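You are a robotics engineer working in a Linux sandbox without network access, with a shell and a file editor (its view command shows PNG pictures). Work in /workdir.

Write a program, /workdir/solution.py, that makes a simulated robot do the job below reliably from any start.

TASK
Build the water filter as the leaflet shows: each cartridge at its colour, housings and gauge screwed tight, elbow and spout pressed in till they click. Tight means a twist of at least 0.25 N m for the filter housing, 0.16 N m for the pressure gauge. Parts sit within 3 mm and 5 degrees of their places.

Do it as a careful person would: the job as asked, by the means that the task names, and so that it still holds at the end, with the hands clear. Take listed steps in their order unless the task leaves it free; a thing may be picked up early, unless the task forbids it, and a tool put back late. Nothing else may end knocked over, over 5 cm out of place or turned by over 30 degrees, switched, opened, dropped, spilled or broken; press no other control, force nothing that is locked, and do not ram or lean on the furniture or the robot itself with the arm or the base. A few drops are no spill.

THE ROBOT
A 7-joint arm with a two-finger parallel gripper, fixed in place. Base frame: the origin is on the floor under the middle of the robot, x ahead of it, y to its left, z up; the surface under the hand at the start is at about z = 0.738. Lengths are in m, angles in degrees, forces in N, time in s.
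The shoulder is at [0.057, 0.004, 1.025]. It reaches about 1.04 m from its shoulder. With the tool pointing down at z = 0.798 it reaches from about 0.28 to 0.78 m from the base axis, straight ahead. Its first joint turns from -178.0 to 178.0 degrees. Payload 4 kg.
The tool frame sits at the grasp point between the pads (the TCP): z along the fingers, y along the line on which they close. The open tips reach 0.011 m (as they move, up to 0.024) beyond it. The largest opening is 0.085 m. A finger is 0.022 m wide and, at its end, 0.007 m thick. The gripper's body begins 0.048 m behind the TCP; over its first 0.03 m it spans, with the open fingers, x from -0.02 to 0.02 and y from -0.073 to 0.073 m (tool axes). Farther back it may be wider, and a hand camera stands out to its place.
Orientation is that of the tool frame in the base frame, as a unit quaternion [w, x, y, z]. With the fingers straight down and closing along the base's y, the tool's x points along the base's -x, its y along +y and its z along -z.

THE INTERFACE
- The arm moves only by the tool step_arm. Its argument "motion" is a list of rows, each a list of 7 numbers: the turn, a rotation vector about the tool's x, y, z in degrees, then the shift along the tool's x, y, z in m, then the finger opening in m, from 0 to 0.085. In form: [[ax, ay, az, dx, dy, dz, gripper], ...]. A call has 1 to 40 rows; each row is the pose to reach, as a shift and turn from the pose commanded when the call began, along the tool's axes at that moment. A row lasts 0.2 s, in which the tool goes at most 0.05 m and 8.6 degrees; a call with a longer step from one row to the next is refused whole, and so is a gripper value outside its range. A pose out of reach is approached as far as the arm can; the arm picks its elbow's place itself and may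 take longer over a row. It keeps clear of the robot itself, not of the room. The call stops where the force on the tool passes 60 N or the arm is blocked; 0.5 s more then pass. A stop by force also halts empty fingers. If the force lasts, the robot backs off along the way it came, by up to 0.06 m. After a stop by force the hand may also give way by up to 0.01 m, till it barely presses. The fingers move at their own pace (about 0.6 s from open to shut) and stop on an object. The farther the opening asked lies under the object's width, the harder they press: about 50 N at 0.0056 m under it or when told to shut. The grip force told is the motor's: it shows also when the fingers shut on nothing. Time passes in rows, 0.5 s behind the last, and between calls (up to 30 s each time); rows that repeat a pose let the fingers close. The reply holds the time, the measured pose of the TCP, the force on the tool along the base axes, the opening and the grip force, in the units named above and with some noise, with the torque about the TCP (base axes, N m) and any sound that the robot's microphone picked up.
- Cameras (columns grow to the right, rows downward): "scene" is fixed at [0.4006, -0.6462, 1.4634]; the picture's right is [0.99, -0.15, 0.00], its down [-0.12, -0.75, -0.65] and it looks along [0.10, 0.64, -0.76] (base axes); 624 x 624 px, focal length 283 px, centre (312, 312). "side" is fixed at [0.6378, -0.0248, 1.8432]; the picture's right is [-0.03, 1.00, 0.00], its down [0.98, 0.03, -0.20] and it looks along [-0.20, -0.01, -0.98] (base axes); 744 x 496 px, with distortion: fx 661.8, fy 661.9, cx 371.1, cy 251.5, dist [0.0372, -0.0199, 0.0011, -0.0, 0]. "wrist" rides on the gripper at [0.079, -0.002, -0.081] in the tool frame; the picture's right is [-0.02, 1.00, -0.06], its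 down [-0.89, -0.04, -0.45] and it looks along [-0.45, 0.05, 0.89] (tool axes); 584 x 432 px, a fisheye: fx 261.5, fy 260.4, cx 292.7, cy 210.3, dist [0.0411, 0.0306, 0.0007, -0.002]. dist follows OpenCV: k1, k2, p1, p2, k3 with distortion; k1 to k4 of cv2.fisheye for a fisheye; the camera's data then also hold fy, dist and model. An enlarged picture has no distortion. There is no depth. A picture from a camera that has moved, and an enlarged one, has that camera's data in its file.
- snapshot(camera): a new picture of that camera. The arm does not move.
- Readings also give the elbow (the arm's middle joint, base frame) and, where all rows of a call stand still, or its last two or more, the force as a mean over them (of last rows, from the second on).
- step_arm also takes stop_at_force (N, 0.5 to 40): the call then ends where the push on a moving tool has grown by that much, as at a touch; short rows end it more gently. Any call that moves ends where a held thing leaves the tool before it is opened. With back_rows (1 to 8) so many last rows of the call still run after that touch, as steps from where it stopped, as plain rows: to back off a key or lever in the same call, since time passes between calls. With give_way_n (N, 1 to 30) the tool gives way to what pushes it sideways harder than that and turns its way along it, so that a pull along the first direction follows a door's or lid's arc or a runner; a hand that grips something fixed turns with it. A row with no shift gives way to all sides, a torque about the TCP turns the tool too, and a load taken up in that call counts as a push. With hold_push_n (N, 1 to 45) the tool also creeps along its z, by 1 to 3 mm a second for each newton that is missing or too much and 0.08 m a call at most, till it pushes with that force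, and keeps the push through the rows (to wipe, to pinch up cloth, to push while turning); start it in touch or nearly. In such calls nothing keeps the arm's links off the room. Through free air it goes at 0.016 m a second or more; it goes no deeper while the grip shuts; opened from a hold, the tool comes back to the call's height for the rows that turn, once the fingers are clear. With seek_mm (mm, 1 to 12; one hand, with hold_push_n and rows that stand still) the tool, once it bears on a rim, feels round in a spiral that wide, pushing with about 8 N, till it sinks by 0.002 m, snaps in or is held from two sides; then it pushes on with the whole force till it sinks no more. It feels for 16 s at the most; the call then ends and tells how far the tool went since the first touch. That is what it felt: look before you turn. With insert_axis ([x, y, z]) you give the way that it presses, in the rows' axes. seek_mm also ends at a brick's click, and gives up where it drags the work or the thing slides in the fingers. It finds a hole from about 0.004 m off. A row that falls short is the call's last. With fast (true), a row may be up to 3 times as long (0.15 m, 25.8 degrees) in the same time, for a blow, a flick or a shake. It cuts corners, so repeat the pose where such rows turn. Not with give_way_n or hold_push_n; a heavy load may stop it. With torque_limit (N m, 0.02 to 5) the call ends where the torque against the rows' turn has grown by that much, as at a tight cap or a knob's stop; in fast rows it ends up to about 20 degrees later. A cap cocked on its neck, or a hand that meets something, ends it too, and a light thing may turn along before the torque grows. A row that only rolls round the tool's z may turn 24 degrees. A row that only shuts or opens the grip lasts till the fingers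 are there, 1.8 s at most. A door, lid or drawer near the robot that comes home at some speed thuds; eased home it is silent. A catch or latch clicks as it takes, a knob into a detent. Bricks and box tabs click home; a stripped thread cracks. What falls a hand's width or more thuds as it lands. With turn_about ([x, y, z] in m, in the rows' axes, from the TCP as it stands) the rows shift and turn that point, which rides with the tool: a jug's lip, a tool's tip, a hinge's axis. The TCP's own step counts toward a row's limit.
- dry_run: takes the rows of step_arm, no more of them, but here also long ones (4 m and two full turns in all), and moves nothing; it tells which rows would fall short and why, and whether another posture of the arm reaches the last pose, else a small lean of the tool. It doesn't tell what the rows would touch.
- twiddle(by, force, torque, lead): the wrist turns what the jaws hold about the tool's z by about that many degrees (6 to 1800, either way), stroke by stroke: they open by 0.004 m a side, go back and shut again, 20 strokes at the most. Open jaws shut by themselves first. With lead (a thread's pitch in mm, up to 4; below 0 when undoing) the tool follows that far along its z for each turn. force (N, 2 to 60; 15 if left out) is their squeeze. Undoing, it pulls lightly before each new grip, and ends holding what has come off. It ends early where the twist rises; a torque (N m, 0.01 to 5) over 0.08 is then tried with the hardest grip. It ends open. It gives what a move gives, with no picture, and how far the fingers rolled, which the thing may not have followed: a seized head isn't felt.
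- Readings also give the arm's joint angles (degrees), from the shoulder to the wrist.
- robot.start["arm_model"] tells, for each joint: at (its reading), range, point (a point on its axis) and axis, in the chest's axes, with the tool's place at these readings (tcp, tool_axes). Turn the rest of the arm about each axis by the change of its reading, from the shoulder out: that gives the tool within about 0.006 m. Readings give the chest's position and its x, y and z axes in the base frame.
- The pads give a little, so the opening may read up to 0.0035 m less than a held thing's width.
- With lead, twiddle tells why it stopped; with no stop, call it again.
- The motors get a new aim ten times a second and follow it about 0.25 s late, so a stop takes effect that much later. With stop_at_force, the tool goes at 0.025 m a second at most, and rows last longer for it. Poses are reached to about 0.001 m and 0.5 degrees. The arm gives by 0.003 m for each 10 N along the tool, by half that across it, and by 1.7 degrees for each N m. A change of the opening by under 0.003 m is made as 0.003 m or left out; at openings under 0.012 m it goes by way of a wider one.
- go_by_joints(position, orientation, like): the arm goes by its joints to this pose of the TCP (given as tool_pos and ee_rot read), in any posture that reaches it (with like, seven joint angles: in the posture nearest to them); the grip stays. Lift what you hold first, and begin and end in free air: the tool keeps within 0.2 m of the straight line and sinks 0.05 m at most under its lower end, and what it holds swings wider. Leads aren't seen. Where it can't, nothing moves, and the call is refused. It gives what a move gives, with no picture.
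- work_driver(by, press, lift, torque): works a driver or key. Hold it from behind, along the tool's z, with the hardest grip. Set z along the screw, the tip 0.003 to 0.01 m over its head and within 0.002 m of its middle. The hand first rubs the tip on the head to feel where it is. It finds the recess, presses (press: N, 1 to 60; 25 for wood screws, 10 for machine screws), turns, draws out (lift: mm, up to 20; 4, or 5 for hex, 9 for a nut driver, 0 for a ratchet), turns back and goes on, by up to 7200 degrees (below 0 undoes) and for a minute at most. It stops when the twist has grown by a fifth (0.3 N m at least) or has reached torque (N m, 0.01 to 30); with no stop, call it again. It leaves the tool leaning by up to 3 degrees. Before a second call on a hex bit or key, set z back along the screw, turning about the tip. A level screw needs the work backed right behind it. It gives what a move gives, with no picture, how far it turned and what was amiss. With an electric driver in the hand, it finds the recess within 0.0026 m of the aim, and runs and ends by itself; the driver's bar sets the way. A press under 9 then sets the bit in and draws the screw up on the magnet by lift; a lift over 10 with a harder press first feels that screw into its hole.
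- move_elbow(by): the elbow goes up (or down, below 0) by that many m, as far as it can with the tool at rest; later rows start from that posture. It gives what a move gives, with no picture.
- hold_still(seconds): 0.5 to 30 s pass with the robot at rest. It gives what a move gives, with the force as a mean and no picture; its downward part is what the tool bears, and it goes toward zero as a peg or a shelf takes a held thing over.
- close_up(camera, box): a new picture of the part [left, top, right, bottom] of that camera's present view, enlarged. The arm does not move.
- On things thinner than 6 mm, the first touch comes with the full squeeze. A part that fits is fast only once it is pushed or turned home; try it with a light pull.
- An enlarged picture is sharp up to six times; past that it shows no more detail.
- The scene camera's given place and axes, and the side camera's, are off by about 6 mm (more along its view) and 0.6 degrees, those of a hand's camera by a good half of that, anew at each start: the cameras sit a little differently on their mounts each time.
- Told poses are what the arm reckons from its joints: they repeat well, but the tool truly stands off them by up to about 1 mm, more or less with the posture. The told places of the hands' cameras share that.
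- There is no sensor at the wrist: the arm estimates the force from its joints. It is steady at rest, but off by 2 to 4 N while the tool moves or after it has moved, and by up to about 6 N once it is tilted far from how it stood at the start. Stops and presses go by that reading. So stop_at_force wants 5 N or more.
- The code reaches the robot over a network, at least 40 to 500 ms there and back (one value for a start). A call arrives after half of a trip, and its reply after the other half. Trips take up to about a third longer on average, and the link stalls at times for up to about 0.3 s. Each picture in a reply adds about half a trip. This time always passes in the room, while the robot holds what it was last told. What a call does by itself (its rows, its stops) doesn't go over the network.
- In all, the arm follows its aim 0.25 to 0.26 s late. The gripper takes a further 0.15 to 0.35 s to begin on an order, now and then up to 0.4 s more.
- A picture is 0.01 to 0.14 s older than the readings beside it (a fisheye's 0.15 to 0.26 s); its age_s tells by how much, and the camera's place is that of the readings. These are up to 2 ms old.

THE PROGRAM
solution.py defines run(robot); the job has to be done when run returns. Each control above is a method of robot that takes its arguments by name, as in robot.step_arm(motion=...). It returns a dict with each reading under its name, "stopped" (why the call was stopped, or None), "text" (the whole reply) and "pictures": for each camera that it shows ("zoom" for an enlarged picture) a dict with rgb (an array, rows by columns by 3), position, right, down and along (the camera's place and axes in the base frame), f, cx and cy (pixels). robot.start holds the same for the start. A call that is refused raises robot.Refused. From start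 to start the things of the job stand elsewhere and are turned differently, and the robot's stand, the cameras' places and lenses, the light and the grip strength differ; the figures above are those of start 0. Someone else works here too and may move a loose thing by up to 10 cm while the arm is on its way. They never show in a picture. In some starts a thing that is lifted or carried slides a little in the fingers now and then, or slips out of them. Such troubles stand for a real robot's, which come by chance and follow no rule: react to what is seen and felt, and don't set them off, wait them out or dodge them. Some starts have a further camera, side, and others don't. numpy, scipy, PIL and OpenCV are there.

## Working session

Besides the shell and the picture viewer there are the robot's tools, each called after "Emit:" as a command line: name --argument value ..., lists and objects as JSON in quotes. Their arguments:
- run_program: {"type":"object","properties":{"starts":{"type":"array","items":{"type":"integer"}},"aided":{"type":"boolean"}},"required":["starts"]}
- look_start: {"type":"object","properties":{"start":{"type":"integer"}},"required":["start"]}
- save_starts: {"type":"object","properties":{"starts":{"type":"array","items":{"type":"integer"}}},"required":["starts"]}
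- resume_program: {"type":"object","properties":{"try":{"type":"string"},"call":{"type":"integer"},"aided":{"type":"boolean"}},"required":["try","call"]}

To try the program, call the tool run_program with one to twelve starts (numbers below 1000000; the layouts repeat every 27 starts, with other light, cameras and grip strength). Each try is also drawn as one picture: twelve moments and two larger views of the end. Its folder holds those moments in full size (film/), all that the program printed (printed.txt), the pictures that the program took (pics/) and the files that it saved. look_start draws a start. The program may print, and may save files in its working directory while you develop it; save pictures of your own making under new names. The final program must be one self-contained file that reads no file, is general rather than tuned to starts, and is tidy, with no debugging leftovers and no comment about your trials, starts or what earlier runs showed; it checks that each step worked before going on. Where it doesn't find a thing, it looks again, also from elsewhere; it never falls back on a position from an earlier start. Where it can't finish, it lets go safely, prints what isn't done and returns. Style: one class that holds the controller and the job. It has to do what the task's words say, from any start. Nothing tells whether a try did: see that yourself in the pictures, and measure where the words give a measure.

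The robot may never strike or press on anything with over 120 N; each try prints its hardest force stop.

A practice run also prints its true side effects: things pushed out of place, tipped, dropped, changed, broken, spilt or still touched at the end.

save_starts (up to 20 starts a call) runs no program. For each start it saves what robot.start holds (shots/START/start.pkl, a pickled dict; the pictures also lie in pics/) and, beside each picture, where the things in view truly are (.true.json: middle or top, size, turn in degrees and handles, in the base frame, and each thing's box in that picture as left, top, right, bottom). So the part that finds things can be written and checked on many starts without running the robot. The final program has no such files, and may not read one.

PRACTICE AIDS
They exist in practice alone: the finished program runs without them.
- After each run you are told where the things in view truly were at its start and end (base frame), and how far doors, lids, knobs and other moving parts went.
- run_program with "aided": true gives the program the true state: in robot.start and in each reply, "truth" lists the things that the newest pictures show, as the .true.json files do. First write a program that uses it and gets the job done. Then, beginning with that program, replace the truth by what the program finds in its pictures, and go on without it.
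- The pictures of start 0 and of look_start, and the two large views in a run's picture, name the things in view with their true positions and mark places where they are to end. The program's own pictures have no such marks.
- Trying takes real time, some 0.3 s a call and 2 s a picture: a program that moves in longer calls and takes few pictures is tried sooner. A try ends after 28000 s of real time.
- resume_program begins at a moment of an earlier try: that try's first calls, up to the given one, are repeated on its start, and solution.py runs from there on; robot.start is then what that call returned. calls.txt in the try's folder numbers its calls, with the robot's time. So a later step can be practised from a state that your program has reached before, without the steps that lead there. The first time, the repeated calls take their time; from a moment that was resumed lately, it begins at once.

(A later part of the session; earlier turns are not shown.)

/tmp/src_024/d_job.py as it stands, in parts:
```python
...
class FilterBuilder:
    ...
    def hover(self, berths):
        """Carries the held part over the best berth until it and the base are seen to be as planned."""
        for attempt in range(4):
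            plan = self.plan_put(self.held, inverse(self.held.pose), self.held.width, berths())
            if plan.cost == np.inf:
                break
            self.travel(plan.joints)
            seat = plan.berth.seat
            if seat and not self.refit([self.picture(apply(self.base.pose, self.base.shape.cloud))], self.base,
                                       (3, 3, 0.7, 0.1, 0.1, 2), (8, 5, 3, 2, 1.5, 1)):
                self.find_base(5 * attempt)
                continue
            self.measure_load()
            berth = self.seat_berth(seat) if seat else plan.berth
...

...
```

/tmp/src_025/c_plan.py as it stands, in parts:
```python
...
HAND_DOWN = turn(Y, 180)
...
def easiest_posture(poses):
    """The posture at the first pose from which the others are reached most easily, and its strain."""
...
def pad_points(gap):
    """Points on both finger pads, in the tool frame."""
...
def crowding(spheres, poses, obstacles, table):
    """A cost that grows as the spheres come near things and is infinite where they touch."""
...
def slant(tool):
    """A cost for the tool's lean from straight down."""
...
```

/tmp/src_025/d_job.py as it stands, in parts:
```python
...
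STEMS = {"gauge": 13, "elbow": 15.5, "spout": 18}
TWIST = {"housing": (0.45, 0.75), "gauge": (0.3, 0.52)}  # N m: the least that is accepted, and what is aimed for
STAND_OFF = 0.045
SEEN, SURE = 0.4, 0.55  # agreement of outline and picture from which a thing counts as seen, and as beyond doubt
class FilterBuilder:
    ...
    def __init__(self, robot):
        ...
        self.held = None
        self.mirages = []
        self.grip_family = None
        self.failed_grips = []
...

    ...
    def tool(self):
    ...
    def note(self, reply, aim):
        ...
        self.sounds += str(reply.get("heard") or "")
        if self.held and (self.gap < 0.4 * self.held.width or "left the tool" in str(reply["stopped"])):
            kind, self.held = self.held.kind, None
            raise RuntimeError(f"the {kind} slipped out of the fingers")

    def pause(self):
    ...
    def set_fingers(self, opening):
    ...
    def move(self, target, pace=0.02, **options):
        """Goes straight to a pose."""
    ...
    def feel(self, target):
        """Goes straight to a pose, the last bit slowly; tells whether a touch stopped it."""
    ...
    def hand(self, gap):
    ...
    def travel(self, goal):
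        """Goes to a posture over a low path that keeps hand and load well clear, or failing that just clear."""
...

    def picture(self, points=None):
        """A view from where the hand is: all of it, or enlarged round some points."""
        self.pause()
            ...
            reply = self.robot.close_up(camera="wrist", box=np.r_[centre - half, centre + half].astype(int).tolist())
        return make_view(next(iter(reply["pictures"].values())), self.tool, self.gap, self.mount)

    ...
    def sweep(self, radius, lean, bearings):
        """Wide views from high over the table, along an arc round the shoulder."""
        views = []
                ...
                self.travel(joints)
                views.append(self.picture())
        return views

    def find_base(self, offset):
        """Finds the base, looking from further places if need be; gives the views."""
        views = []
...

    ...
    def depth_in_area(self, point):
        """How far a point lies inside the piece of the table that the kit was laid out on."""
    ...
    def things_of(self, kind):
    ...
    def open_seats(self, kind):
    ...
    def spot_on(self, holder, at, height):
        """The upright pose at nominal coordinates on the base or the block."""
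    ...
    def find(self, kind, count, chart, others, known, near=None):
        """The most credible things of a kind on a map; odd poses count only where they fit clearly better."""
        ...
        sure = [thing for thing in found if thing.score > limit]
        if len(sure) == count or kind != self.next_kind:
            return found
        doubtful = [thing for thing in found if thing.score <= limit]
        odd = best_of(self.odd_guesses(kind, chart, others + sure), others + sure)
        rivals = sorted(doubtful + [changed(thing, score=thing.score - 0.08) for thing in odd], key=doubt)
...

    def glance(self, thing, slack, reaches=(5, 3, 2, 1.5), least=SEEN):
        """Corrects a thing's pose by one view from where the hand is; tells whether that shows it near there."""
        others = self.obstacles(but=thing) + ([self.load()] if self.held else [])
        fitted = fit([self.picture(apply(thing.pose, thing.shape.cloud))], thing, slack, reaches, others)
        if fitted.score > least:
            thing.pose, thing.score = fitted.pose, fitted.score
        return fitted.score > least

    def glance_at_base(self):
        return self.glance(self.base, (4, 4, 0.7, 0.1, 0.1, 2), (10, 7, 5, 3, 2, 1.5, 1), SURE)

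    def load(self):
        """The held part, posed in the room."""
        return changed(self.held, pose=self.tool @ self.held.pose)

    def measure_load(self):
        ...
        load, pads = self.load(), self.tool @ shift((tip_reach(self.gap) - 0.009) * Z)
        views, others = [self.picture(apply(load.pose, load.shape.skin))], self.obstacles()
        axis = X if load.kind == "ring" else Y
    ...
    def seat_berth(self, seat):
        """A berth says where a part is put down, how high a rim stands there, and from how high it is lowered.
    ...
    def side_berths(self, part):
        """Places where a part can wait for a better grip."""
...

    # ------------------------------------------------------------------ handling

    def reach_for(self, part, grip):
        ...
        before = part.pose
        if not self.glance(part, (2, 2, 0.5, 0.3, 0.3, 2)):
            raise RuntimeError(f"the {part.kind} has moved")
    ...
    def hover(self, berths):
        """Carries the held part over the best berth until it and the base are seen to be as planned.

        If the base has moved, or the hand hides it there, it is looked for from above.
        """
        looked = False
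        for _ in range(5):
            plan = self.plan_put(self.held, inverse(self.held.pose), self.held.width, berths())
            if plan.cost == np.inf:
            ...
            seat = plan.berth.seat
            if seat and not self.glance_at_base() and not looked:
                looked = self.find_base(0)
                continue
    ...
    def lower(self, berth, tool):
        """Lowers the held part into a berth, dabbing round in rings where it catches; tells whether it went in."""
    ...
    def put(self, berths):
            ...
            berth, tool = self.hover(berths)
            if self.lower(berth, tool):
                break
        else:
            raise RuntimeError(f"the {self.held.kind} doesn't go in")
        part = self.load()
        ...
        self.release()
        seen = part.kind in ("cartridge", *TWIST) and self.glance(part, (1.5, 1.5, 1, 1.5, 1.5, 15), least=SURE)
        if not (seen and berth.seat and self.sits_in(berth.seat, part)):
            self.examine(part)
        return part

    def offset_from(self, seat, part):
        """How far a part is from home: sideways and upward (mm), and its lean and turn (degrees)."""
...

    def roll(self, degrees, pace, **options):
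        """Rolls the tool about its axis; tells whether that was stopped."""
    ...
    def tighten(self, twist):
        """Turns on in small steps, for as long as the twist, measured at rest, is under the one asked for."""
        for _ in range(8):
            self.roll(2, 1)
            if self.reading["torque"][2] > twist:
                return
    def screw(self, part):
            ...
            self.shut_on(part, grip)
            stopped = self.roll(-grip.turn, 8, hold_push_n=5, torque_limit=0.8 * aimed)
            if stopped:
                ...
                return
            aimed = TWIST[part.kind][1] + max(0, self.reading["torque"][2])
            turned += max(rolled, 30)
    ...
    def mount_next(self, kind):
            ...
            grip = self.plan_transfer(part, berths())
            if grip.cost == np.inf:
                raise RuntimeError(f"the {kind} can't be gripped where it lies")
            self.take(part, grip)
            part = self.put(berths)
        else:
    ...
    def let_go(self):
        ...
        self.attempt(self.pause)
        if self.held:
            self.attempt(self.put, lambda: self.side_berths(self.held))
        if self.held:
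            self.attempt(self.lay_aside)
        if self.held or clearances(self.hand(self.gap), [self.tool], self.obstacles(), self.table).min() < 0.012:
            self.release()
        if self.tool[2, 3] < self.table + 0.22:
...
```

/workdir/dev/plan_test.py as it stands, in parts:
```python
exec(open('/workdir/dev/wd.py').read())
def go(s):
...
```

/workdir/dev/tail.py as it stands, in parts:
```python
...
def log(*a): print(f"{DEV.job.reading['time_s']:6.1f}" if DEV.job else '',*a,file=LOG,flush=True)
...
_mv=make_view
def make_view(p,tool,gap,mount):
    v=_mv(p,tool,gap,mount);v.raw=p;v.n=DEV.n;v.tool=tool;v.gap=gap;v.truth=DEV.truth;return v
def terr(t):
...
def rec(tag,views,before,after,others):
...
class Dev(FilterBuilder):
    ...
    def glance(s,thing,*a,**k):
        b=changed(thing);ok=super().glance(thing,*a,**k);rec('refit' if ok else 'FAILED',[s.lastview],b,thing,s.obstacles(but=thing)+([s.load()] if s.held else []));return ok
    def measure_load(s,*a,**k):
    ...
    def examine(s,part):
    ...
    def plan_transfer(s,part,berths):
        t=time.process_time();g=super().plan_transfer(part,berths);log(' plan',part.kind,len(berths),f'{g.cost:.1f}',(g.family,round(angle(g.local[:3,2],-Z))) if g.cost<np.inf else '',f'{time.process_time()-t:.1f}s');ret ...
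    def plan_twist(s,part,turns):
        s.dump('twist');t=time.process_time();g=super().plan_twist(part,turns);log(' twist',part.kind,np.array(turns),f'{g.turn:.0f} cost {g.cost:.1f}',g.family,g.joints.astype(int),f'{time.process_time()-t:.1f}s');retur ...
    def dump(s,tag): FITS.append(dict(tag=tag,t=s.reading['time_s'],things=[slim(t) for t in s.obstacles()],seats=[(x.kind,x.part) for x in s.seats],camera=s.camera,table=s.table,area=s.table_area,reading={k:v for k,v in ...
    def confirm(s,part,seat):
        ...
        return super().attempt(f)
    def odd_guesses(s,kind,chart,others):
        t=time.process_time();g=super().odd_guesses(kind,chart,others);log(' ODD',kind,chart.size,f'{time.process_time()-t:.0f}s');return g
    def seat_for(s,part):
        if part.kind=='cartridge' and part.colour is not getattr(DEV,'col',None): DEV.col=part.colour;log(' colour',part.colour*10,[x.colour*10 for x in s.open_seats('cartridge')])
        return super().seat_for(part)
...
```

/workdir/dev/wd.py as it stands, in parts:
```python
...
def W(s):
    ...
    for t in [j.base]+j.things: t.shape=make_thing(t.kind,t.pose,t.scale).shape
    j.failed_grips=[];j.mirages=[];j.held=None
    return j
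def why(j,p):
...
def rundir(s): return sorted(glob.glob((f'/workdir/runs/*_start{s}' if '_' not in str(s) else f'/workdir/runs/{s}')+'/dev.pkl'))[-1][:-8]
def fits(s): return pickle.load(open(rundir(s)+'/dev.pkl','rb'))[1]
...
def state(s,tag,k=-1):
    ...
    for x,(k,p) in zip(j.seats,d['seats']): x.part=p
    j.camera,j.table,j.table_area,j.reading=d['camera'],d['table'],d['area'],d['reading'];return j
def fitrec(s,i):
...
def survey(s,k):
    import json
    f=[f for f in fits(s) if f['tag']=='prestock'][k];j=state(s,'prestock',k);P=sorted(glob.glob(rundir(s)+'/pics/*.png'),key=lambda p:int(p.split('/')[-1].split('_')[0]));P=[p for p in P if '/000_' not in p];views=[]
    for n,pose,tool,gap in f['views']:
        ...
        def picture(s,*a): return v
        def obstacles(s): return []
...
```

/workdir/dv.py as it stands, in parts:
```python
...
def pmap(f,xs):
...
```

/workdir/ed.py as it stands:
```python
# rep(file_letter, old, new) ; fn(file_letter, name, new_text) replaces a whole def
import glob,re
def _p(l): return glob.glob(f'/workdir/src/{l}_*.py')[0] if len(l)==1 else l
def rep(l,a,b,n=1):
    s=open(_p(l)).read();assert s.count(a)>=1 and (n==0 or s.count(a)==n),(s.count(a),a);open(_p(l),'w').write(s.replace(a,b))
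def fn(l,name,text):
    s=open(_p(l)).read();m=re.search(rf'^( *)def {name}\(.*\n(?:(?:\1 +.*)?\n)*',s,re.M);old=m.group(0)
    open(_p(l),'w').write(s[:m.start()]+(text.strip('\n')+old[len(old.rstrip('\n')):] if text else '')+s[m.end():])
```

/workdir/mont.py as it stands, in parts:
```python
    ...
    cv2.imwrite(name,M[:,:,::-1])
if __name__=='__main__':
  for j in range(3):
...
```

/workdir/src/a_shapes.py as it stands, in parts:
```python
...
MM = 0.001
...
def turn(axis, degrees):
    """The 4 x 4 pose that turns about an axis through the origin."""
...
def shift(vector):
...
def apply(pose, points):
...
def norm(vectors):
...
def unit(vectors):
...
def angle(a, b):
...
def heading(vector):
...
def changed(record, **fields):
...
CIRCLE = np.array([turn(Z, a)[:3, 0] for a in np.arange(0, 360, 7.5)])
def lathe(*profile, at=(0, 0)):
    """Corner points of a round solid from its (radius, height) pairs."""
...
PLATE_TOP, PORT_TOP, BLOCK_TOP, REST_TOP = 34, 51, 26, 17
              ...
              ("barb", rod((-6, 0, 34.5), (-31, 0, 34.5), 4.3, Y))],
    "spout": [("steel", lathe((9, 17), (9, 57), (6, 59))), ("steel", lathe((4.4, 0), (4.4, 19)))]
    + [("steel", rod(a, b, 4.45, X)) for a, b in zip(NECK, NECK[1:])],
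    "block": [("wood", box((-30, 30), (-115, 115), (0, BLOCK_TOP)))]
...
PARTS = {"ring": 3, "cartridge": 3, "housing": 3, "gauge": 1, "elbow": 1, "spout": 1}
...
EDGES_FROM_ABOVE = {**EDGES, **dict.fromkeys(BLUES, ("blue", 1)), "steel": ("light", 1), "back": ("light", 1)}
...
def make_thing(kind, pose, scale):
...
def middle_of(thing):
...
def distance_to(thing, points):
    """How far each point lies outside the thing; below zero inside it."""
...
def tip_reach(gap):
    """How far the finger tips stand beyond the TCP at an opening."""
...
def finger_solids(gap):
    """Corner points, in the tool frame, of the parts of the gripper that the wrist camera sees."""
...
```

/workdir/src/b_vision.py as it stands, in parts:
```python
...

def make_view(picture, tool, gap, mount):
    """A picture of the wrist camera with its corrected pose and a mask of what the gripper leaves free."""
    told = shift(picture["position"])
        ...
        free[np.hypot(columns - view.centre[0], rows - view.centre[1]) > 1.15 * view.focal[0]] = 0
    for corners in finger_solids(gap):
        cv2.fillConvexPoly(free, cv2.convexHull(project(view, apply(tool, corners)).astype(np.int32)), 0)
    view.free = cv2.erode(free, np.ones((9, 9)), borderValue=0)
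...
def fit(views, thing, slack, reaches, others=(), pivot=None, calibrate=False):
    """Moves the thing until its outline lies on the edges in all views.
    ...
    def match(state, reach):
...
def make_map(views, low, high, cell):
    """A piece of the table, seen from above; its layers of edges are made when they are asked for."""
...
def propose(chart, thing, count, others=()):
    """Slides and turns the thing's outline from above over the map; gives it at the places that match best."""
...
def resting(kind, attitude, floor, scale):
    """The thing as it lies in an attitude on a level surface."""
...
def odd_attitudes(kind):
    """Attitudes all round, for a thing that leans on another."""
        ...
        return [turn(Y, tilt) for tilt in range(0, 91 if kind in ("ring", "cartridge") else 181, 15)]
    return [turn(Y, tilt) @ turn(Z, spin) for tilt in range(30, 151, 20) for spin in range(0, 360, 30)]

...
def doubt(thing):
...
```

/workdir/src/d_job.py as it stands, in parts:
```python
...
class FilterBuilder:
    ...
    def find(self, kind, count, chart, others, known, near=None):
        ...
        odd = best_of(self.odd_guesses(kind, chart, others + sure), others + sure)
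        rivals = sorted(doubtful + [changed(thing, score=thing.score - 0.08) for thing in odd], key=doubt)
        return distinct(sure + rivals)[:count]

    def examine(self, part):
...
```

```bash
cd /workdir && ./lg 68 | awk '$1>700 && $1<1000' | cut -c1-170 | grep -v stock;  ./lg 68 780 866 | cut -c1-170
```

```text
 723.0   #56 exam housing sc 0.79 moved [ 0.1 -1.6  1.7] [-0.2 -0.2 90.3] err [-0.9  0.8  1.7] tilt 0.2/0
 724.9   #58 refit base sc 0.74 moved [-0.9 -1.8 -0.2] [-0.0  0.0 -1.6] err [-1.1  0.3  1.5] tilt 0.1/0 yaw 5.2/5.0
 724.9 CONFIRM housing (0, 35) {'aside': 0.3, 'above': 1.9, 'lean': 0.3, 'turn': 0.0} True
 724.9 == next housing
 724.9  plan housing 1 2.6 ((5, 180), 75) 0.3s
 724.9  plan housing 1 3.6 ((6, 180), 90) 0.2s
 733.1   #59 exam housing sc 0.76 moved [0.2 0.0 1.4] [ 0.0 -0.0  0.1] err [-0.8  1.5  1.7] tilt 90.1/91
 733.1  plan housing 25 2.6 ((5, 180), 75) 0.3s
 743.1   #61 refit housing sc 0.88 moved [ 0.5 -0.2  0.3] [-0.0 -0.0 -0.0] err [-0.3  1.3  2.1] tilt 90.1/91
 751.7   #62 load housing sc 0.79 moved [-0.5 -1.2 -0.5] [-0.2 -0.1 -0.1] err [0.3 1.1 2.1] tilt 90.1/91
 762.3   #63 refit base sc 0.66 moved [-0.1  1.2  0.4] [ 0.0  0.0 -0.1] err [-1.2  1.5  2.0] tilt 0.1/0 yaw 5.1/5.0
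 763.6   #64 load housing sc 0.82 moved [0.5 0.0 0.2] [ 0.1 -0.5 -0.1] err [-1.5  1.9  0.7] tilt 0.6/1
 774.3   #65 refit housing sc 0.88 moved [-0.9  0.3 -3.4] [-0.1  0.4 -0.9] err [-1.7  2.2  0.6] tilt 0.4/0
 774.3  twist housing [-220] -220 cost 1.9 (0, 0) [ 30  18   0 105   0  56 110] 1.9s
 786.8   #66 refit housing sc 0.70 moved [ 0.5 -1.2  0.5] [ 0.1 -0.2  1.2] err [-1.3  1.0  1.1] tilt 0.2/0
 861.0   #67 exam housing sc 0.76 moved [ 0.2 -0.2  0.5] [ 0.1 -0.3 67.9] err [-1.3  0.6  0.9] tilt 0.2/0
 863.0   #69 FAILED base sc 0.20 moved [0.0 0.0 0.0] [-0.0 -0.0  0.0] err [ 1.8 10.5  2.0] tilt 0.1/0 yaw 5.1/-1.0
 863.0 CONFIRM housing (-100, 35) {'aside': 0.5, 'above': 0.5, 'lean': 0.3, 'turn': 0.0} True
 863.0 == next housing
 872.6   #70 exam housing sc 0.83 moved [ 0.1 -0.4  1.0] [-0.0 -0.7  0.0] err [-0.9  0.9  2.2] tilt 90.4/91
 872.6  plan housing 25 4.8 ((6, 0), 90) 0.4s
 886.9   #72 refit housing sc 0.87 moved [0.2 0.0 0.0] [-0.0 -0.1  0.0] err [-0.8  0.9  2.3] tilt 90.5/91
 895.1   #73 load housing sc 0.88 moved [ 0.5  0.2 -0.2] [ 0.0 -0.1 -0.0] err [-0.4  1.1  1.7] tilt 90.5/91
 897.2    REFUSED go_by_joints it found no way there; nothing moved [-22.6  37.5 -27.5 100.5  66.4 -29.2  42.3]
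 899.7    REFUSED go_by_joints it found no way there; nothing moved [-22.6  37.5 -27.5 100.5  66.4 -29.2  42.3]
 913.4   #74 FAILED base sc 0.00 moved [0.0 0.0 0.0] [-0.0 -0.0  0.0] err [ 1.8 10.5  2.0] tilt 0.1/0 yaw 5.1/-1.0
 918.6    REFUSED go_by_joints it found no way there; nothing moved [ 29.1  22.7   0.0  82.8  23.2  28.8 -11.5]
 948.4   #75 FAILED base sc 0.00 moved [0.0 0.0 0.0] [ 0.0 -0.0 -0.0] err [-0.6  1.0  1.9] tilt 0.1/0 yaw -0.6/-1.0
 949.6   #76 load housing sc 0.72 moved [-0.4  0.5 -0.6] [-1.1  2.6 -0.0] err [-0.2  2.7 -0.1] tilt 2.7/0
 962.7   #77 refit housing sc 0.79 moved [ 0.2 -2.8 -2.5] [-0.0  0.5 -0.5] err [-0.9 -1.5  1.1] tilt 0.3/0
 962.7  twist housing [-220] -220 cost 1.8 (0, 0) [ 19  38   0  70   0  70 102] 2.0s
 982.5   #78 refit housing sc 0.79 moved [0.3 2.2 0.3] [-0.2  0.0  0.4] err [-0.5  0.7  1.3] tilt 0.3/0
 782.0 .go_b [51 28 0 95 26 85 73] p [365.5 171.5 978.2] F [-1.3 0.2 -0.7] Tz 0.29 g 63.9 
 784.5 .go_b [ 28 14 -2 99 1 65 109] p [400.7 196.1 991.3] F [-1.3 0.6 -0.1] Tz 0.0 g 63.9 
 785.7 .go_b [ 30 18 0 105 0 56 110] p [401.1 195.8 941.1] F [-0.5 0.4 -1.2] Tz 0.37 g 63.9 
 786.8 #66 refit housing sc 0.70 moved [ 0.5 -1.2 0.5] [ 0.1 -0.2 1.2] err [-1.3 1.0 1.1] tilt 0.2/0
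 787.7 .step [ 0.0 0.2 -0.0 -1.5 -0.6 4.6 63.8] p [401.6 194.8 936.7] F [-0.8 0.2 -1.0] Tz 0.33 g 63.9 
 790.8 .step [-0.0 0.0 -0.0 -0.0 0.0 40.0 63.8] {'saf': 8} p [402.0 194.6 896.8] F [-1.5 0.2 0.1] Tz 0.16 g 63.9 
 792.5 .step [0.0 0.0 0.0 0.0 0.0 0.0 0.0] p [401.6 194.2 896.9] F [-1.5 0.1 0.2] Tz 0.15 g 49.7 
 798.6 .step [ 0.0 0.0 220.0 0.0 0.0 0.0 0.0] {'hold_push_n': 5, 'torque_limit': 0.6000000000000001} p [401.9 193.5 894.3] F [-3.7 -2.8 4.3] Tz 0.26 g 49.7 
 800.2 .step [ 0.0 0.0 0.0 0.0 0.0 0.0 57.8] p [401.9 193.4 894.3] F [-1.2 0.4 -0.4] Tz 0.21 g 58.0 
 803.7 .step [ 0.0 0.0 -220.1 0.0 0.0 0.0 57.8] p [402.4 194.5 892.2] F [-2.1 0.1 -0.7] Tz 0.04 g 58.0 
 804.5 .step [ 0.0 -0.0 0.1 0.0 0.0 2.3 57.8] p [402.6 194.7 889.9] F [-2.0 0.7 -0.2] Tz 0.15 g 58.0 
 805.2 .step [-0.0 -0.2 0.1 0.4 -1.0 -4.4 57.8] p [400.9 194.0 894.3] F [-1.2 0.6 0.0] Tz 0.05 g 58.0 
 807.0 .step [0.0 0.0 0.0 0.0 0.0 0.0 0.0] p [401.4 194.5 894.5] F [ 0.5 3.0 -0.4] Tz 0.09 g 49.9 
 813.2 .step [ 0.0 0.0 220.0 0.0 0.0 0.0 0.0] {'hold_push_n': 5, 'torque_limit': 0.768} p [402.2 193.1 892.0] F [ 2.4 -1.7 2.3] Tz 0.04 g 49.9 
 814.8 .step [ 0.0 0.0 0.0 0.0 0.0 0.0 57.8] p [402.2 193.0 892.0] F [-0.8 0.9 -1.0] Tz 0.01 g 58.0 
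 818.5 .step [ 0.0 0.0 -220.1 0.0 0.0 0.0 57.8] p [401.0 193.5 889.6] F [-0.3 1.0 -1.3] Tz 0.18 g 58.0 
 819.2 .step [-0.0 -0.0 0.1 0.0 0.0 2.3 57.8] p [400.9 193.6 887.4] F [-0.3 0.6 -0.8] Tz 0.11 g 58.0 
 820.0 .step [ 0.2 0.0 -0.1 -0.3 0.9 -4.6 57.8] p [401.5 194.2 892.1] F [-0.9 0.5 -0.8] Tz 0.08 g 58.0 
 821.8 .step [0.0 0.0 0.0 0.0 0.0 0.0 0.0] p [401.9 194.3 892.5] F [-0.7 0.6 -1.0] Tz 0.1 g 49.9 
 828.4 .step [ 0.0 0.0 220.0 0.0 0.0 0.0 0.0] {'hold_push_n': 5, 'torque_limit': 0.6080000000000001} p [402.1 193.4 889.8] F [-1.7 -3.7 5.4] Tz 0.32 g 49.9 
 830.0 .step [ 0.0 0.0 0.0 0.0 0.0 0.0 57.8] p [402.0 193.4 889.9] F [-0.9 0.0 -0.7] Tz 0.3 g 58.0 
 833.7 .step [ 0.0 0.0 -220.1 0.0 0.0 0.0 57.8] p [402.1 194.2 887.8] F [-1.0 1.0 -0.5] Tz 0.27 g 58.0 
 834.5 .step [ 0.0 -0.0 0.1 0.0 0.0 2.2 57.8] p [401.9 194.2 885.3] F [-1.5 1.0 -0.5] Tz 0.28 g 58.0 
 835.3 .step [-0.2 0.1 -0.1 0.1 -0.2 -4.5 57.8] p [402.1 194.5 890.3] F [-1.6 0.6 -1.1] Tz 0.24 g 58.0 
 837.0 .step [0.0 0.0 0.0 0.0 0.0 0.0 0.0] p [401.8 194.3 890.1] F [-1.4 0.7 -1.3] Tz 0.2 g 49.9 
 840.7 .step [ 0.0 0.0 220.0 0.0 0.0 0.0 0.0] {'hold_push_n': 5, 'torque_limit': 0.8400000000000001} p [402.0 193.3 888.6] F [-3.5 -2.8 -1.0] Tz -0.33 g 49.9 STOP stopped
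 841.8 .step [0.0 0.0 2.0 0.0 0.0 0.0 0.0] p [402.0 193.8 888.6] F [-2.5 -2.1 -0.8] Tz 0.66 g 49.9 
 843.0 .step [0.0 0.0 2.0 0.0 0.0 0.0 0.0] p [401.8 195.3 888.8] F [-2.7 1.7 0.1] Tz 0.87 g 49.9 
 844.1 .step [0.0 0.0 2.0 0.0 0.0 0.0 0.0] p [402.0 195.6 888.7] F [-1.9 2.4 -0.6] Tz 0.89 g 49.9 
 845.3 .step [0.0 0.0 2.0 0.0 0.0 0.0 0.0] p [402.8 195.1 888.6] F [-0.4 3.2 -1.3] Tz 0.95 g 49.9 
 846.4 .step [0.0 0.0 2.0 0.0 0.0 0.0 0.0] p [402.5 194.7 888.5] F [1.3 2.9 0.1] Tz 1.25 g 49.9 
 847.6 .step [ 0.0 0.0 0.0 0.0 0.0 0.0 57.8] p [403.5 194.4 888.5] F [ 0.5 0.4 -0.7] Tz 0.19 g 58.4 
 848.7 .step [ 0.0 0.0 0.0 0.0 0.0 0.0 68.4] p [403.5 194.4 888.6] F [ 0.4 0.4 -0.8] Tz 0.18 g 68.3 
 850.3 .step [ 0.0 -0.0 0.0 0.0 -0.0 -45.0 68.4] p [403.2 193.6 933.6] F [-0.8 0.7 -0.7] Tz 0.34 g 68.3 
 852.1 .go_b [ -8 26 -53 97 22 67 -32] p [415.8 198.1 977.0] F [-0.2 0.8 -0.7] Tz 0.16 g 68.3 
 855.2 .go_b [29 17 0 91 0 78 -1] p [ 387.6 194.7 1015.3] F [-0.4 0.5 -0.7] Tz 0.07 g 68.3 
 860.0 .go_b [-13 18 0 110 -33 72 56] p [387.7 87.1 977.9] F [-1.4 0.6 0.9] Tz 0.09 g 68.3 
 861.0 #67 exam housing sc 0.76 moved [ 0.2 -0.2 0.5] [ 0.1 -0.3 67.9] err [-1.3 0.6 0.9] tilt 0.2/0
 863.0 #69 FAILED base sc 0.20 moved [0.0 0.0 0.0] [-0.0 -0.0 0.0] err [ 1.8 10.5 2.0] tilt 0.1/0 yaw 5.1/-1.0
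 863.0 CONFIRM housing (-100, 35) {'aside': 0.5, 'above': 0.5, 'lean': 0.3, 'turn': 0.0} True
 863.0 == next housing
 865.9 .go_b [ -9 13 1 113 -13 59 22] p [382.2 4.3 941.3] F [-1.4 0.6 -0.8] Tz 0.29 g 68.3 
```

```bash
cd /workdir && cat > dev/tight.py <<'E'
import glob,re,sys
for f in sorted(glob.glob(f'runs/{sys.argv[1]}*/log.txt')):
    L=open(f).read().splitlines();out=[];seq=[];kind=None;pend=False
    for i,l in enumerate(L):
        if '== next' in l: kind=l.split()[-1][0]
        if 'torque_limit' in l and 'STOP' in l:
            seq=[]
            for m in L[i+1:i+10]:
                seq.append(float(re.search(r'Tz (\S+)',m).group(1)))
                if '[0.0 0.0 2.0' not in m: break
            out.append(f"{kind}{len(seq)-1}:{seq[-2]-seq[-1]:.2f}({seq[-1]:.1f})");pend=True
        if pend and ' base sc' in l:
            m=re.findall(r'\[(.*?)\]',l);out[-1]+=f"r{float(m[1].split()[2]):.0f}" if 'refit' in l else 'F';pend=False
    print(f[14:16],*out)
E
python dev/tight.py '02[45]'
```

```text
27 h8:0.85(-0.1)r-0 h3:1.00(0.0)r0 h2:0.84(0.0)r-0 g2:0.93(-0.0)r-0
28
29
34 h2:0.95(-0.1)r0 h3:0.93(-0.1)r0 h5:1.14(-0.1)r-1 g5:0.82(-0.1)r-0
35
37
42 h6:0.80(0.0)r-0 h2:0.96(0.1)r-0 h2:0.70(0.1)r-0 g2:0.87(-0.1)r-0
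43 h8:0.86(-0.1)r-0 h6:0.92(-0.1)r0 h6:0.97(-0.2)r-3 g4:0.76(-0.1)r-0
44 h2:0.94(0.1)r1 h2:1.09(0.0)r0 h4:0.88(0.0)r0 g3:0.64(0.0)r-0
45
47 h2:1.00(0.1)r0 h3:0.89(0.2)r0 h4:0.82(-0.1)r-0 g8:0.00(0.2) g4:0.73(0.0)r-0
49
55 h2:1.12(-0.1)r-0 h4:1.19(-0.1)r-0
56 h3:0.87(0.0)r-0 h2:0.99(0.1)r0 h3:1.31(0.0)r-0
59 h2:0.96(-0.0)r0 h2:1.13(0.0)r-1 h2:0.83(-0.0)r0 g8:0.01(-0.1) g2:0.72(0.0)r-0
60 h2:1.60(-0.0)r-0 h2:0.91(-0.0)r0 h2:1.41(0.0)r0 g4:1.04(-0.1)r0
62 h6:0.84(0.1)r0 h2:1.26(-0.0)r-0
64 h2:1.13(0.0)r-0 h3:1.24(-0.1)r-1 g4:0.97(0.1)r0
65 h6:0.88(0.0)r-0 h4:0.94(0.0)r-0 h3:1.11(0.1)r0 g4:0.48(0.1)r0
68 h8:1.05(0.0)r-2 h5:1.06(0.2)F h2:0.82(0.3)r-0 g1:0.02(0.5) g2:0.95(0.2)r0
```

```bash
cd /workdir && cat > /tmp/e.py <<'E'
from ed import *
rep('d','{"housing": (0.45, 0.75), "gauge": (0.3, 0.52)}','{"housing": (0.42, 0.58), "gauge": (0.29, 0.44)}')
rep('d','''        for _ in range(8):
            self.roll(2, 1)
''','''        for _ in range(10):
            self.roll(1.5, 1)
''')
rep('d','torque_limit=0.8 * aimed','torque_limit=aimed')
rep('d','aimed = TWIST[part.kind][1] + max(0, self.reading["torque"][2])','aimed = TWIST[part.kind][1] + stopped * max(0, self.reading["torque"][2])')
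# load in the mask
rep('b','''def make_view(picture, tool, gap, mount):
    """A picture of the wrist camera with its corrected pose and a mask of what the gripper leaves free."""''','''def make_view(picture, tool, gap, mount, load=None):
    """A picture of the wrist camera with its corrected pose and a mask of what gripper and load leave free."""''')
rep('b','''    for corners in finger_solids(gap):
''','''    for corners in finger_solids(gap) + ([apply(load.pose, points) for points in load.shape.corners] if load else []):
''')
rep('d','''    def picture(self, points=None):''','''    def picture(self, points=None, of_load=False):''')
rep('d','''        return make_view(next(iter(reply["pictures"].values())), self.tool, self.gap, self.mount)''','''        picture, = reply["pictures"].values()
        return make_view(picture, self.tool, self.gap, self.mount, None if of_load else self.held)''')
rep('d','[self.picture(apply(load.pose, load.shape.skin))]','[self.picture(apply(load.pose, load.shape.skin), of_load=True)]')
fn('d','glance','''
    def glance(self, thing, slack, reaches=(5, 3, 2, 1.5), least=SEEN):
        """Fits a thing to one view from where the hand is, and takes over the pose if it fits well enough."""
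        view = self.picture(apply(thing.pose, thing.shape.cloud))
        fitted = fit([view], thing, slack, reaches, self.obstacles(but=thing))
        if fitted.score > least:
            thing.pose, thing.score = fitted.pose, fitted.score
        return Record(seen=fitted.score > least, in_view=sum(len(match.points) for match in fitted.matches) > 80)
''')
fn('d','glance_at_base','''
    def glance_at_base(self):
        """Corrects the base's pose; tells whether its place is in view without it."""
        base = self.glance(self.base, (4, 4, 0.7, 0.1, 0.1, 2), (10, 7, 5, 3, 2, 1.5, 1), SURE)
        return base.in_view and not base.seen
''')
rep('d','def glance_at_base','def base_has_moved')
rep('d','if not self.glance(part, (2, 2, 0.5, 0.3, 0.3, 2)):','if not self.glance(part, (2, 2, 0.5, 0.3, 0.3, 2)).seen:')
rep('d','self.glance(part, (1.5, 1.5, 1, 1.5, 1.5, 15), least=SURE)','self.glance(part, (1.5, 1.5, 1, 1.5, 1.5, 15), least=SURE).seen')
rep('d','''        """Carries the held part over the best berth until it and the base are seen to be as planned.

        If the base has moved, or the hand hides it there, it is looked for from above.
        """
''','''        """Carries the held part over the best berth until it and the base are seen to be as planned."""
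''')
rep('d','if seat and not self.glance_at_base() and not looked:','if seat and self.base_has_moved() and not looked:')
rep('d','''            if self.lower(berth, tool):
                break
''','''            if self.lower(berth, tool):
                break
            self.find_base(0)
''')
rep('d','''            self.examine(part)
            self.glance_at_base()
''','''            self.examine(part)
            self.check_base()
''')
rep('d','''            self.glance_at_base()
            off = self.offset_from(seat, part).turn''','''            self.check_base()
            off = self.offset_from(seat, part).turn''')
rep('d','''    def load(self):''','''    def check_base(self):
        if self.base_has_moved():
            self.find_base(0)

    def load(self):''')
rep('d','def find_base(self, offset):','def find_base(self, offset=0):')
rep('d','self.find_base(0)','self.find_base()',0)
# fallen parts
rep('d','''        self.mirages = []
''','''        self.last_held_at = None
        self.mirages = []
''')
rep('d','''        if self.held and (self.gap < 0.4 * self.held.width or "left the tool" in str(reply["stopped"])):
            kind, self.held = self.held.kind, None
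            raise RuntimeError(f"the {kind} slipped out of the fingers")
''','''        if self.held:
            self.last_held_at = np.r_[self.tool[:2, 3], self.table + 0.03]
            if self.gap < 0.4 * self.held.width or "left the tool" in str(reply["stopped"]):
                kind, self.held = self.held.kind, None
                raise RuntimeError(f"the {kind} slipped out of the fingers")
''')
rep('d','''        """Wide views from high over the table, along an arc round the shoulder."""''','''        """Wide views along an arc high over the table; after a setback also enlarged ones of where a part may lie."""''')
rep('d','''                views.append(self.picture())
        return views''','''                views.append(self.picture())
                spot, eye = self.last_held_at, views[-1].pose[:3, 3]
                if self.failed_grips and spot is not None and angle(eye - spot, Z) < 35:
                    views.append(self.picture(spot + 0.17 * CIRCLE))
        return views''')
fn('d','odd_guesses','''
    def odd_guesses(self, kind, views, others, spot, reach):
        """Where round a spot a thing may be that has fallen onto or against another."""
        chart, scale, guesses = make_map(views, spot - reach - 0.08, spot + reach + 0.08, 0.002), self.base.scale, []
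        models = [resting(kind, attitude, self.table + floor * MM * scale, scale)
                  for attitude, floor in product(odd_attitudes(kind), (0, REST_TOP, PLATE_TOP, PORT_TOP))]
        for guess in sorted((guess for model in models for guess in propose(chart, model, 6, others)),
                            key=lambda guess: 0.1 * norm(middle_of(guess) - spot) / reach - guess.hint):
            if len(guesses) < 40 and sum(norm(middle_of(guess) - middle_of(other)) < reach / 7 for other in guesses) < 4:
                guesses.append(guess)
        guesses += [make_thing(kind, self.spot_on(self.base, seat.at, 45) @ turn(axis, 20), scale)
                    for seat in self.open_seats(kind) for axis in CIRCLE[::8]]
        return [changed(guess, slack=(5, 5, 8, 10, 10, 10)) for guess in guesses]
''')
rep('d','''        if len(sure) == count or kind != self.next_kind:
            return found
''','''        spot, reach = (self.last_held_at, 0.1 + 0.05 * len(self.failed_grips)) if near is None else (near, 0.04)
        if len(sure) == count or kind != self.next_kind or spot is None:
            return found
''')
rep('d','self.odd_guesses(kind, chart, others + sure)','self.odd_guesses(kind, chart.views, others + sure, spot, reach)')
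rep('b','''    return [turn(Y, tilt) @ turn(Z, spin) for tilt in range(30, 151, 20) for spin in range(0, 360, 30)]''','''    if kind == "spout":
        return [turn(Y, tilt) @ turn(Z, spin) for tilt in range(56, 129, 12) for spin in (0, 25, -25, 180, 155, 205)]
    return [turn(Y, tilt) @ turn(Z, spin) for tilt in range(30, 151, 20) for spin in range(0, 360, 30)]''')
rep('dev/tail.py','''def make_view(p,tool,gap,mount):
    v=_mv(p,tool,gap,mount)''','''def make_view(p,tool,gap,*a):
    v=_mv(p,tool,gap,*a)''')
rep('dev/tail.py',"rec('refit' if ok else 'FAILED',","rec('refit' if ok.seen else 'FAILED' if ok.in_view else 'HIDDEN',")
rep('dev/tail.py','''    def odd_guesses(s,kind,chart,others):
        t=time.process_time();g=super().odd_guesses(kind,chart,others);log(' ODD',kind,chart.size,''','''    def odd_guesses(s,kind,*a):
        t=time.process_time();g=super().odd_guesses(kind,*a);log(' ODD',kind,a[-2]*1e3,round(a[-1],2),''')
rep('dev/tail.py',"area=s.table_area,","area=s.table_area,last=s.last_held_at,fails=list(s.failed_grips),")
rep('dev/wd.py',"d['reading'];return j","d['reading'];j.last_held_at=d.get('last');j.failed_grips=d.get('fails',[]);return j")
rep('dev/wd.py',"j.held=None\n","j.held=None;j.last_held_at=None\n")
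E
PYTHONPATH=. python /tmp/e.py; cat > dev/fall_test.py <<'E'
exec(open('/workdir/dev/wd.py').read())
import re
def cases(runs,kinds):
    out=[]
    for s in runs:
        L=open(rundir(s)+'/log.txt').read().splitlines();ts=[f['t'] for f in fits(s) if f['tag']=='prestock']
        for i,l in enumerate(L):
            m=re.search(r'DROP (\w+) at|the (\w+) slipped',l)
            if m and (m[1] or m[2]) in kinds:
                p=np.array(re.search(r' p \[(.*?)\]',[x for x in L[:i] if ' p [' in x][-1])[1].split(),float)/1e3
                k=int(np.searchsorted(ts,float(l.split()[0])))
                if k<len(ts): out.append((s,k,m[1] or m[2],p))
    return out
def f(a):
    s,k,kind,p=a
    j,views,T=survey(s,k);after=state(s,'stock',k);j.last_held_at=np.r_[p[:2],j.table+.03];j.failed_grips=[0]
    j.seats=[x for x in j.seats if x.part is not None or list(PARTS).index(x.kind)>=list(PARTS).index(kind)]
    order=("base","rest","leaflet", "block", "housing", "cartridge", "ring", "elbow", "spout", "gauge")
    others=[o for o in after.obstacles() if order.index(o.kind)<order.index(kind)];t0=time.time()
    F=j.find(kind,len(j.open_seats(kind)),make_map(views,(0.05, -0.7), (1.15, 0.95),.003),others,j.things)
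    C=[x for n,x in T.items() if kind in n and 'rest' not in n]
    return f"{s} {kind} {time.time()-t0:.0f}s "+' | '.join(f"{x.hint:.2f}/{x.score:.2f} err {min([norm(middle_of(x)-c['centre']) for c in C],default=9)*1e3:.0f} t{angle(x.pose[:3,2],Z):.0f} d{norm(middle_of(x)-j.last_held_at)*1e3:.0f}" for x in F)
if __name__=='__main__':
    exec(sys.argv[3] if len(sys.argv)>3 else '')
    print(*pmap(f,cases(eval(sys.argv[1]),sys.argv[2])),sep='\n')
E
R='[f"025_start{s}" for s in (55,56,59,60,62,64,65,68)]'; ./py dev/fall_test.py "$R" spout; ./py dev/fall_test.py "$R" spout 'SHAPES["spout"]=[("chrome",c) for _,c in SHAPES["spout"]]'
```

```text
025_start55 spout 43s 0.51/0.51 err 3 t93 d90
025_start56 spout 37s 0.56/0.45 err 2 t93 d90
025_start59 spout 41s 0.59/0.48 err 2 t92 d48
025_start60 spout 44s 0.60/0.31 err 356 t1 d449
025_start62 spout 37s 0.52/0.52 err 1 t92 d41
025_start62 spout 38s 0.60/0.36 err 76 t5 d82
025_start64 spout 39s 0.62/0.43 err 2 t93 d102
025_start65 spout 38s 0.60/0.36 err 456 t3 d405
025_start68 spout 36s 0.53/0.45 err 3 t93 d72
025_start55 spout 39s 0.47/0.51 err 3 t93 d90
025_start56 spout 35s 0.48/0.45 err 2 t93 d90
025_start59 spout 37s 0.51/0.48 err 2 t92 d48
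025_start60 spout 41s 0.45/0.44 err 265 t81 d134
025_start62 spout 39s 0.52/0.53 err 1 t92 d41
025_start62 spout 38s 0.47/0.43 err 524 t93 d508
025_start64 spout 43s 0.52/0.43 err 2 t93 d102
025_start65 spout 38s 0.36/0.49 err 361 t93 d402
025_start68 spout 36s 0.50/0.46 err 3 t92 d71
```

```bash
cd /workdir && grep -h "exam spout" runs/025*/log.txt | grep "tilt 9" | cut -c1-40; cat > /tmp/e.py <<'E'
from ed import *
rep('d','''        rivals = sorted(doubtful + [changed(thing, score=thing.score - 0.08) for thing in odd], key=doubt)
''','''        rivals = sorted(doubtful + [changed(thing, score=thing.score - 0.08) for thing in odd],
                        key=lambda thing: doubt(thing) / (1 + norm(middle_of(thing) - spot)))
''')
E
PYTHONPATH=. python /tmp/e.py; R='[f"025_start{s}" for s in (60,62,65)]'; ./py dev/fall_test.py "$R" spout; ./py dev/fall_test.py "$R" spout 'SHAPES["spout"]=[("chrome",c) for _,c in SHAPES["spout"]]'
```

```text
2245.2   #130 exam spout sc 0.72 moved [
2303.0   #135 exam spout sc 0.67 moved [
2536.8   #123 exam spout sc 0.61 moved [
2176.8   #136 exam spout sc 0.68 moved [
2244.2   #141 exam spout sc 0.70 moved [
2200.4   #123 exam spout sc 0.71 moved [
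2321.0   #128 exam spout sc 0.61 moved [
1859.0   #128 exam spout sc 0.64 moved [
025_start60 spout 41s 0.60/0.31 err 356 t1 d449
025_start62 spout 36s 0.52/0.52 err 1 t92 d41
025_start62 spout 35s 0.60/0.36 err 76 t5 d82
025_start65 spout 37s 0.44/0.41 err 1 t116 d58
025_start60 spout 41s 0.45/0.44 err 265 t81 d134
025_start62 spout 40s 0.52/0.53 err 1 t92 d41
025_start62 spout 39s 0.47/0.36 err 11 t86 d15
025_start65 spout 37s 0.44/0.41 err 1 t116 d58
```

```bash
cd /workdir && cat > /tmp/t1.py <<'E'
__name__='x'
exec(open('/workdir/dev/fall_test.py').read())
__name__='__main__'
def g(a):
    (s,k,kind,p),ch=a
    EDGES_FROM_ABOVE['steel']=ch
    j,views,T=survey(s,k);after=state(s,'stock',k);spot=np.r_[p[:2],j.table+.03]
    others=[o for o in after.obstacles() if o.kind!='spout'];c=[x for n,x in T.items() if kind in n][0]['centre']
    G=j.odd_guesses(kind,views,others,spot,.15)
    return s,ch,round(G[0].hint,2),round(G[39].hint,2),[(i,round(x.hint,2),int(norm(middle_of(x)-c)*1e3)) for i,x in enumerate(G) if norm(middle_of(x)-c)<.015]
C=cases([f"025_start{s}" for s in (60,62,65)],'spout');del C[1]
print(*pmap(g,[(c,ch) for c in C for ch in (('light',1),('light',-1),('rgb',0))]),sep='\n')
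E
./py /tmp/t1.py
```

```text
('025_start60', ('light', 1), 0.2, 0.16, [])
('025_start60', ('light', -1), 0.26, 0.26, [(16, 0.29, 12)])
('025_start60', ('rgb', 0), 0.44, 0.31, [(27, 0.34, 4)])
('025_start62', ('light', 1), 0.52, 0.22, [(0, 0.52, 2), (1, 0.41, 9), (2, 0.37, 14), (15, 0.26, 12)])
('025_start62', ('light', -1), 0.38, 0.23, [(1, 0.35, 14), (2, 0.33, 13), (3, 0.33, 13), (6, 0.31, 11), (18, 0.25, 14)])
('025_start62', ('rgb', 0), 0.48, 0.31, [(0, 0.48, 9), (1, 0.48, 2), (2, 0.47, 14), (3, 0.47, 2)])
('025_start65', ('light', 1), 0.44, 0.2, [(0, 0.44, 2), (1, 0.3, 6), (5, 0.25, 12), (10, 0.24, 10)])
('025_start65', ('light', -1), 0.32, 0.22, [(0, 0.32, 11), (1, 0.33, 13), (2, 0.32, 10), (3, 0.3, 13), (12, 0.24, 14)])
('025_start65', ('rgb', 0), 0.44, 0.32, [(0, 0.44, 2), (2, 0.34, 9), (4, 0.33, 5), (8, 0.32, 12)])
```

```bash
cd /workdir && cat > /tmp/e.py <<'E'
from ed import *
rep('a','''[("steel", lathe((9, 17), (9, 57), (6, 59))), ("steel", lathe((4.4, 0), (4.4, 19)))]
    + [("steel", rod''','''[("chrome", lathe((9, 17), (9, 57), (6, 59))), ("chrome", lathe((4.4, 0), (4.4, 19)))]
    + [("chrome", rod''')
rep('d','''    # ------------------------------------------------------------------ handling
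''','''    def escapes(self, part):
        """The level shifts by which a part can slide to where it has more room, each with a cost."""
        skin, others, shifts = apply(part.pose, part.shape.skin[::3]), self.obstacles(but=part), []
        column = np.vstack([skin, skin + 0.06 * Z, skin + 0.12 * Z])

        def room(points):
            return min(0.07, *(distance_to(other, points).min() for other in others))

        for way in CIRCLE[::2]:
            for length in np.arange(0.015, 0.155, 0.015):
                if room(skin + length * way) < min(0, room(skin)) - 3 * MM:
                    break
                outside = max(0, -self.depth_in_area(middle_of(part) + length * way))
                shifts.append((10 * length + 150 * outside - 100 * room(column + length * way), length, way))
        return sorted(shifts, key=lambda option: option[0])

    def plan_push(self, part):
        """The cheapest stroke of the shut finger tips that pushes a part into the open."""
        best, spheres, skin, middle = Record(cost=np.inf), self.hand(0), apply(part.pose, part.shape.skin), middle_of(part)
        leans = [turn(axis, lean) for lean in (0, 25, 45) for axis in (CIRCLE[::6] if lean else [X])]
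        heights = (0, max(middle[2] - 6 * MM, self.table + 1.5 * MM)), (1.5, skin[:, 2].max() - 4 * MM)
        for (cost, length, way), (extra, height) in product(self.escapes(part), heights):
            tips = np.r_[middle[:2], height] + (((skin - middle) @ way).min() - 0.017) * way
            for lean, roll in product(leans, (0, 90, 180, 270)):
                start = shift(tips) @ turn(Z, heading(way)) @ lean @ turn(Z, roll) @ HAND_DOWN @ shift(-tip_reach(0) * Z)
                start[2, 3] += height - apply(start, pad_points(0))[:, 2].min()
                if cost + extra + slant(start) < best.cost:
                    poses = [start @ shift(-STAND_OFF * Z), *(shift(far * way) @ start for far in np.linspace(0, length + 0.008, 6))]
                    joints, effort = easiest_posture(poses)
                    if effort < np.inf and crowding(spheres, poses[:2], [part], self.table) + crowding(
                            spheres, poses, self.obstacles(but=part), self.table) < 1.5:
                        best = Record(cost=cost + extra + slant(start), joints=joints, start=start, end=poses[-1], shift=length * way)
        return best

    # ------------------------------------------------------------------ handling
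''')
rep('d','''    def roll(self, degrees''','''    def push_clear(self, part):
        """Pushes a part that the fingers can't get round away from what stands beside it."""
        stroke = self.plan_push(part)
        if part.score < SURE or stroke.cost == np.inf:
            raise RuntimeError(f"the {part.kind} can't be gripped where it lies")
        self.set_fingers(0)
        self.travel(stroke.joints)
        if self.feel(stroke.start):
            raise RuntimeError(f"the fingers met something on their way to the {part.kind}")
        self.feel(stroke.end)
        part.pose = shift(stroke.shift + (self.tool - stroke.end)[:3, 3]) @ part.pose
        self.move(shift(-4 * MM * unit(stroke.shift)) @ self.aim @ shift(-STAND_OFF * Z), pace=0.01)
        self.examine(part)

    def roll(self, degrees''')
rep('d','''            if grip.cost == np.inf:
                raise RuntimeError(f"the {kind} can't be gripped where it lies")
''','''            if grip.cost == np.inf:
                self.push_clear(part)
                continue
''')
rep('d','''        for _ in range(5):
            if self.sits_in''','''        for _ in range(7):
            if self.sits_in''')
rep('dev/tail.py',"    def plan_twist(s,","""    def plan_push(s,part):
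        s.dump('push');t=time.process_time();g=super().plan_push(part);log(' PUSH',part.kind,f'{g.cost:.1f}',(g.shift*1e3,g.start[:3,2],g.joints.astype(int)) if g.cost<np.inf else '',f'{time.process_time()-t:.1f}s');return g
    def plan_twist(s,""")
E
PYTHONPATH=. python /tmp/e.py; cat > /tmp/t1.py <<'E'
exec(open('/workdir/dev/wd.py').read())
ims=[]
for s,t,kind in ((55,994.6,'housing'),(56,1687.4,'gauge'),(62,1499.8,'gauge')):
    k=[i for i,f in enumerate([f for f in fits(s) if f['tag']=='setback']) if abs(f['t']-t)<1][0];j=state(s,'setback',k)
    p=j.things_of(kind)[0];t0=time.time();g=j.plan_push(p);print(s,round(time.time()-t0,1),g.cost,g.shift,g.start[:3,2],g.start[2,3]-j.table,g.joints.astype(int))
    p.pose=shift(g.shift)@p.pose;print(j.plan_transfer(p,[j.seat_berth(j.seat_for(p)),*j.side_berths(p)]).cost)
E
./py /tmp/t1.py
```

```text
55 3.1 -2.6062533913001866 [-0.029   0.0078  0.    ] [-0.  0. -1.] 0.046310956746980936 [ 21  63   0  39   0  77 -36]
3.2170232174322533
56 1.5 -5.499999999996353 [-0.   -0.15  0.  ] [-0.  0. -1.] 0.036252068741583265 [ 11  54   0  61   0  64 -11]
1.9217862654853861
62 3.9 -3.107424825792919 [-0.0375 -0.065   0.    ] [ 0.4082  0.1094 -0.9063] 0.0640486957393156 [-21  38   0  97 147 -27  18]
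1.2728018711690203
```

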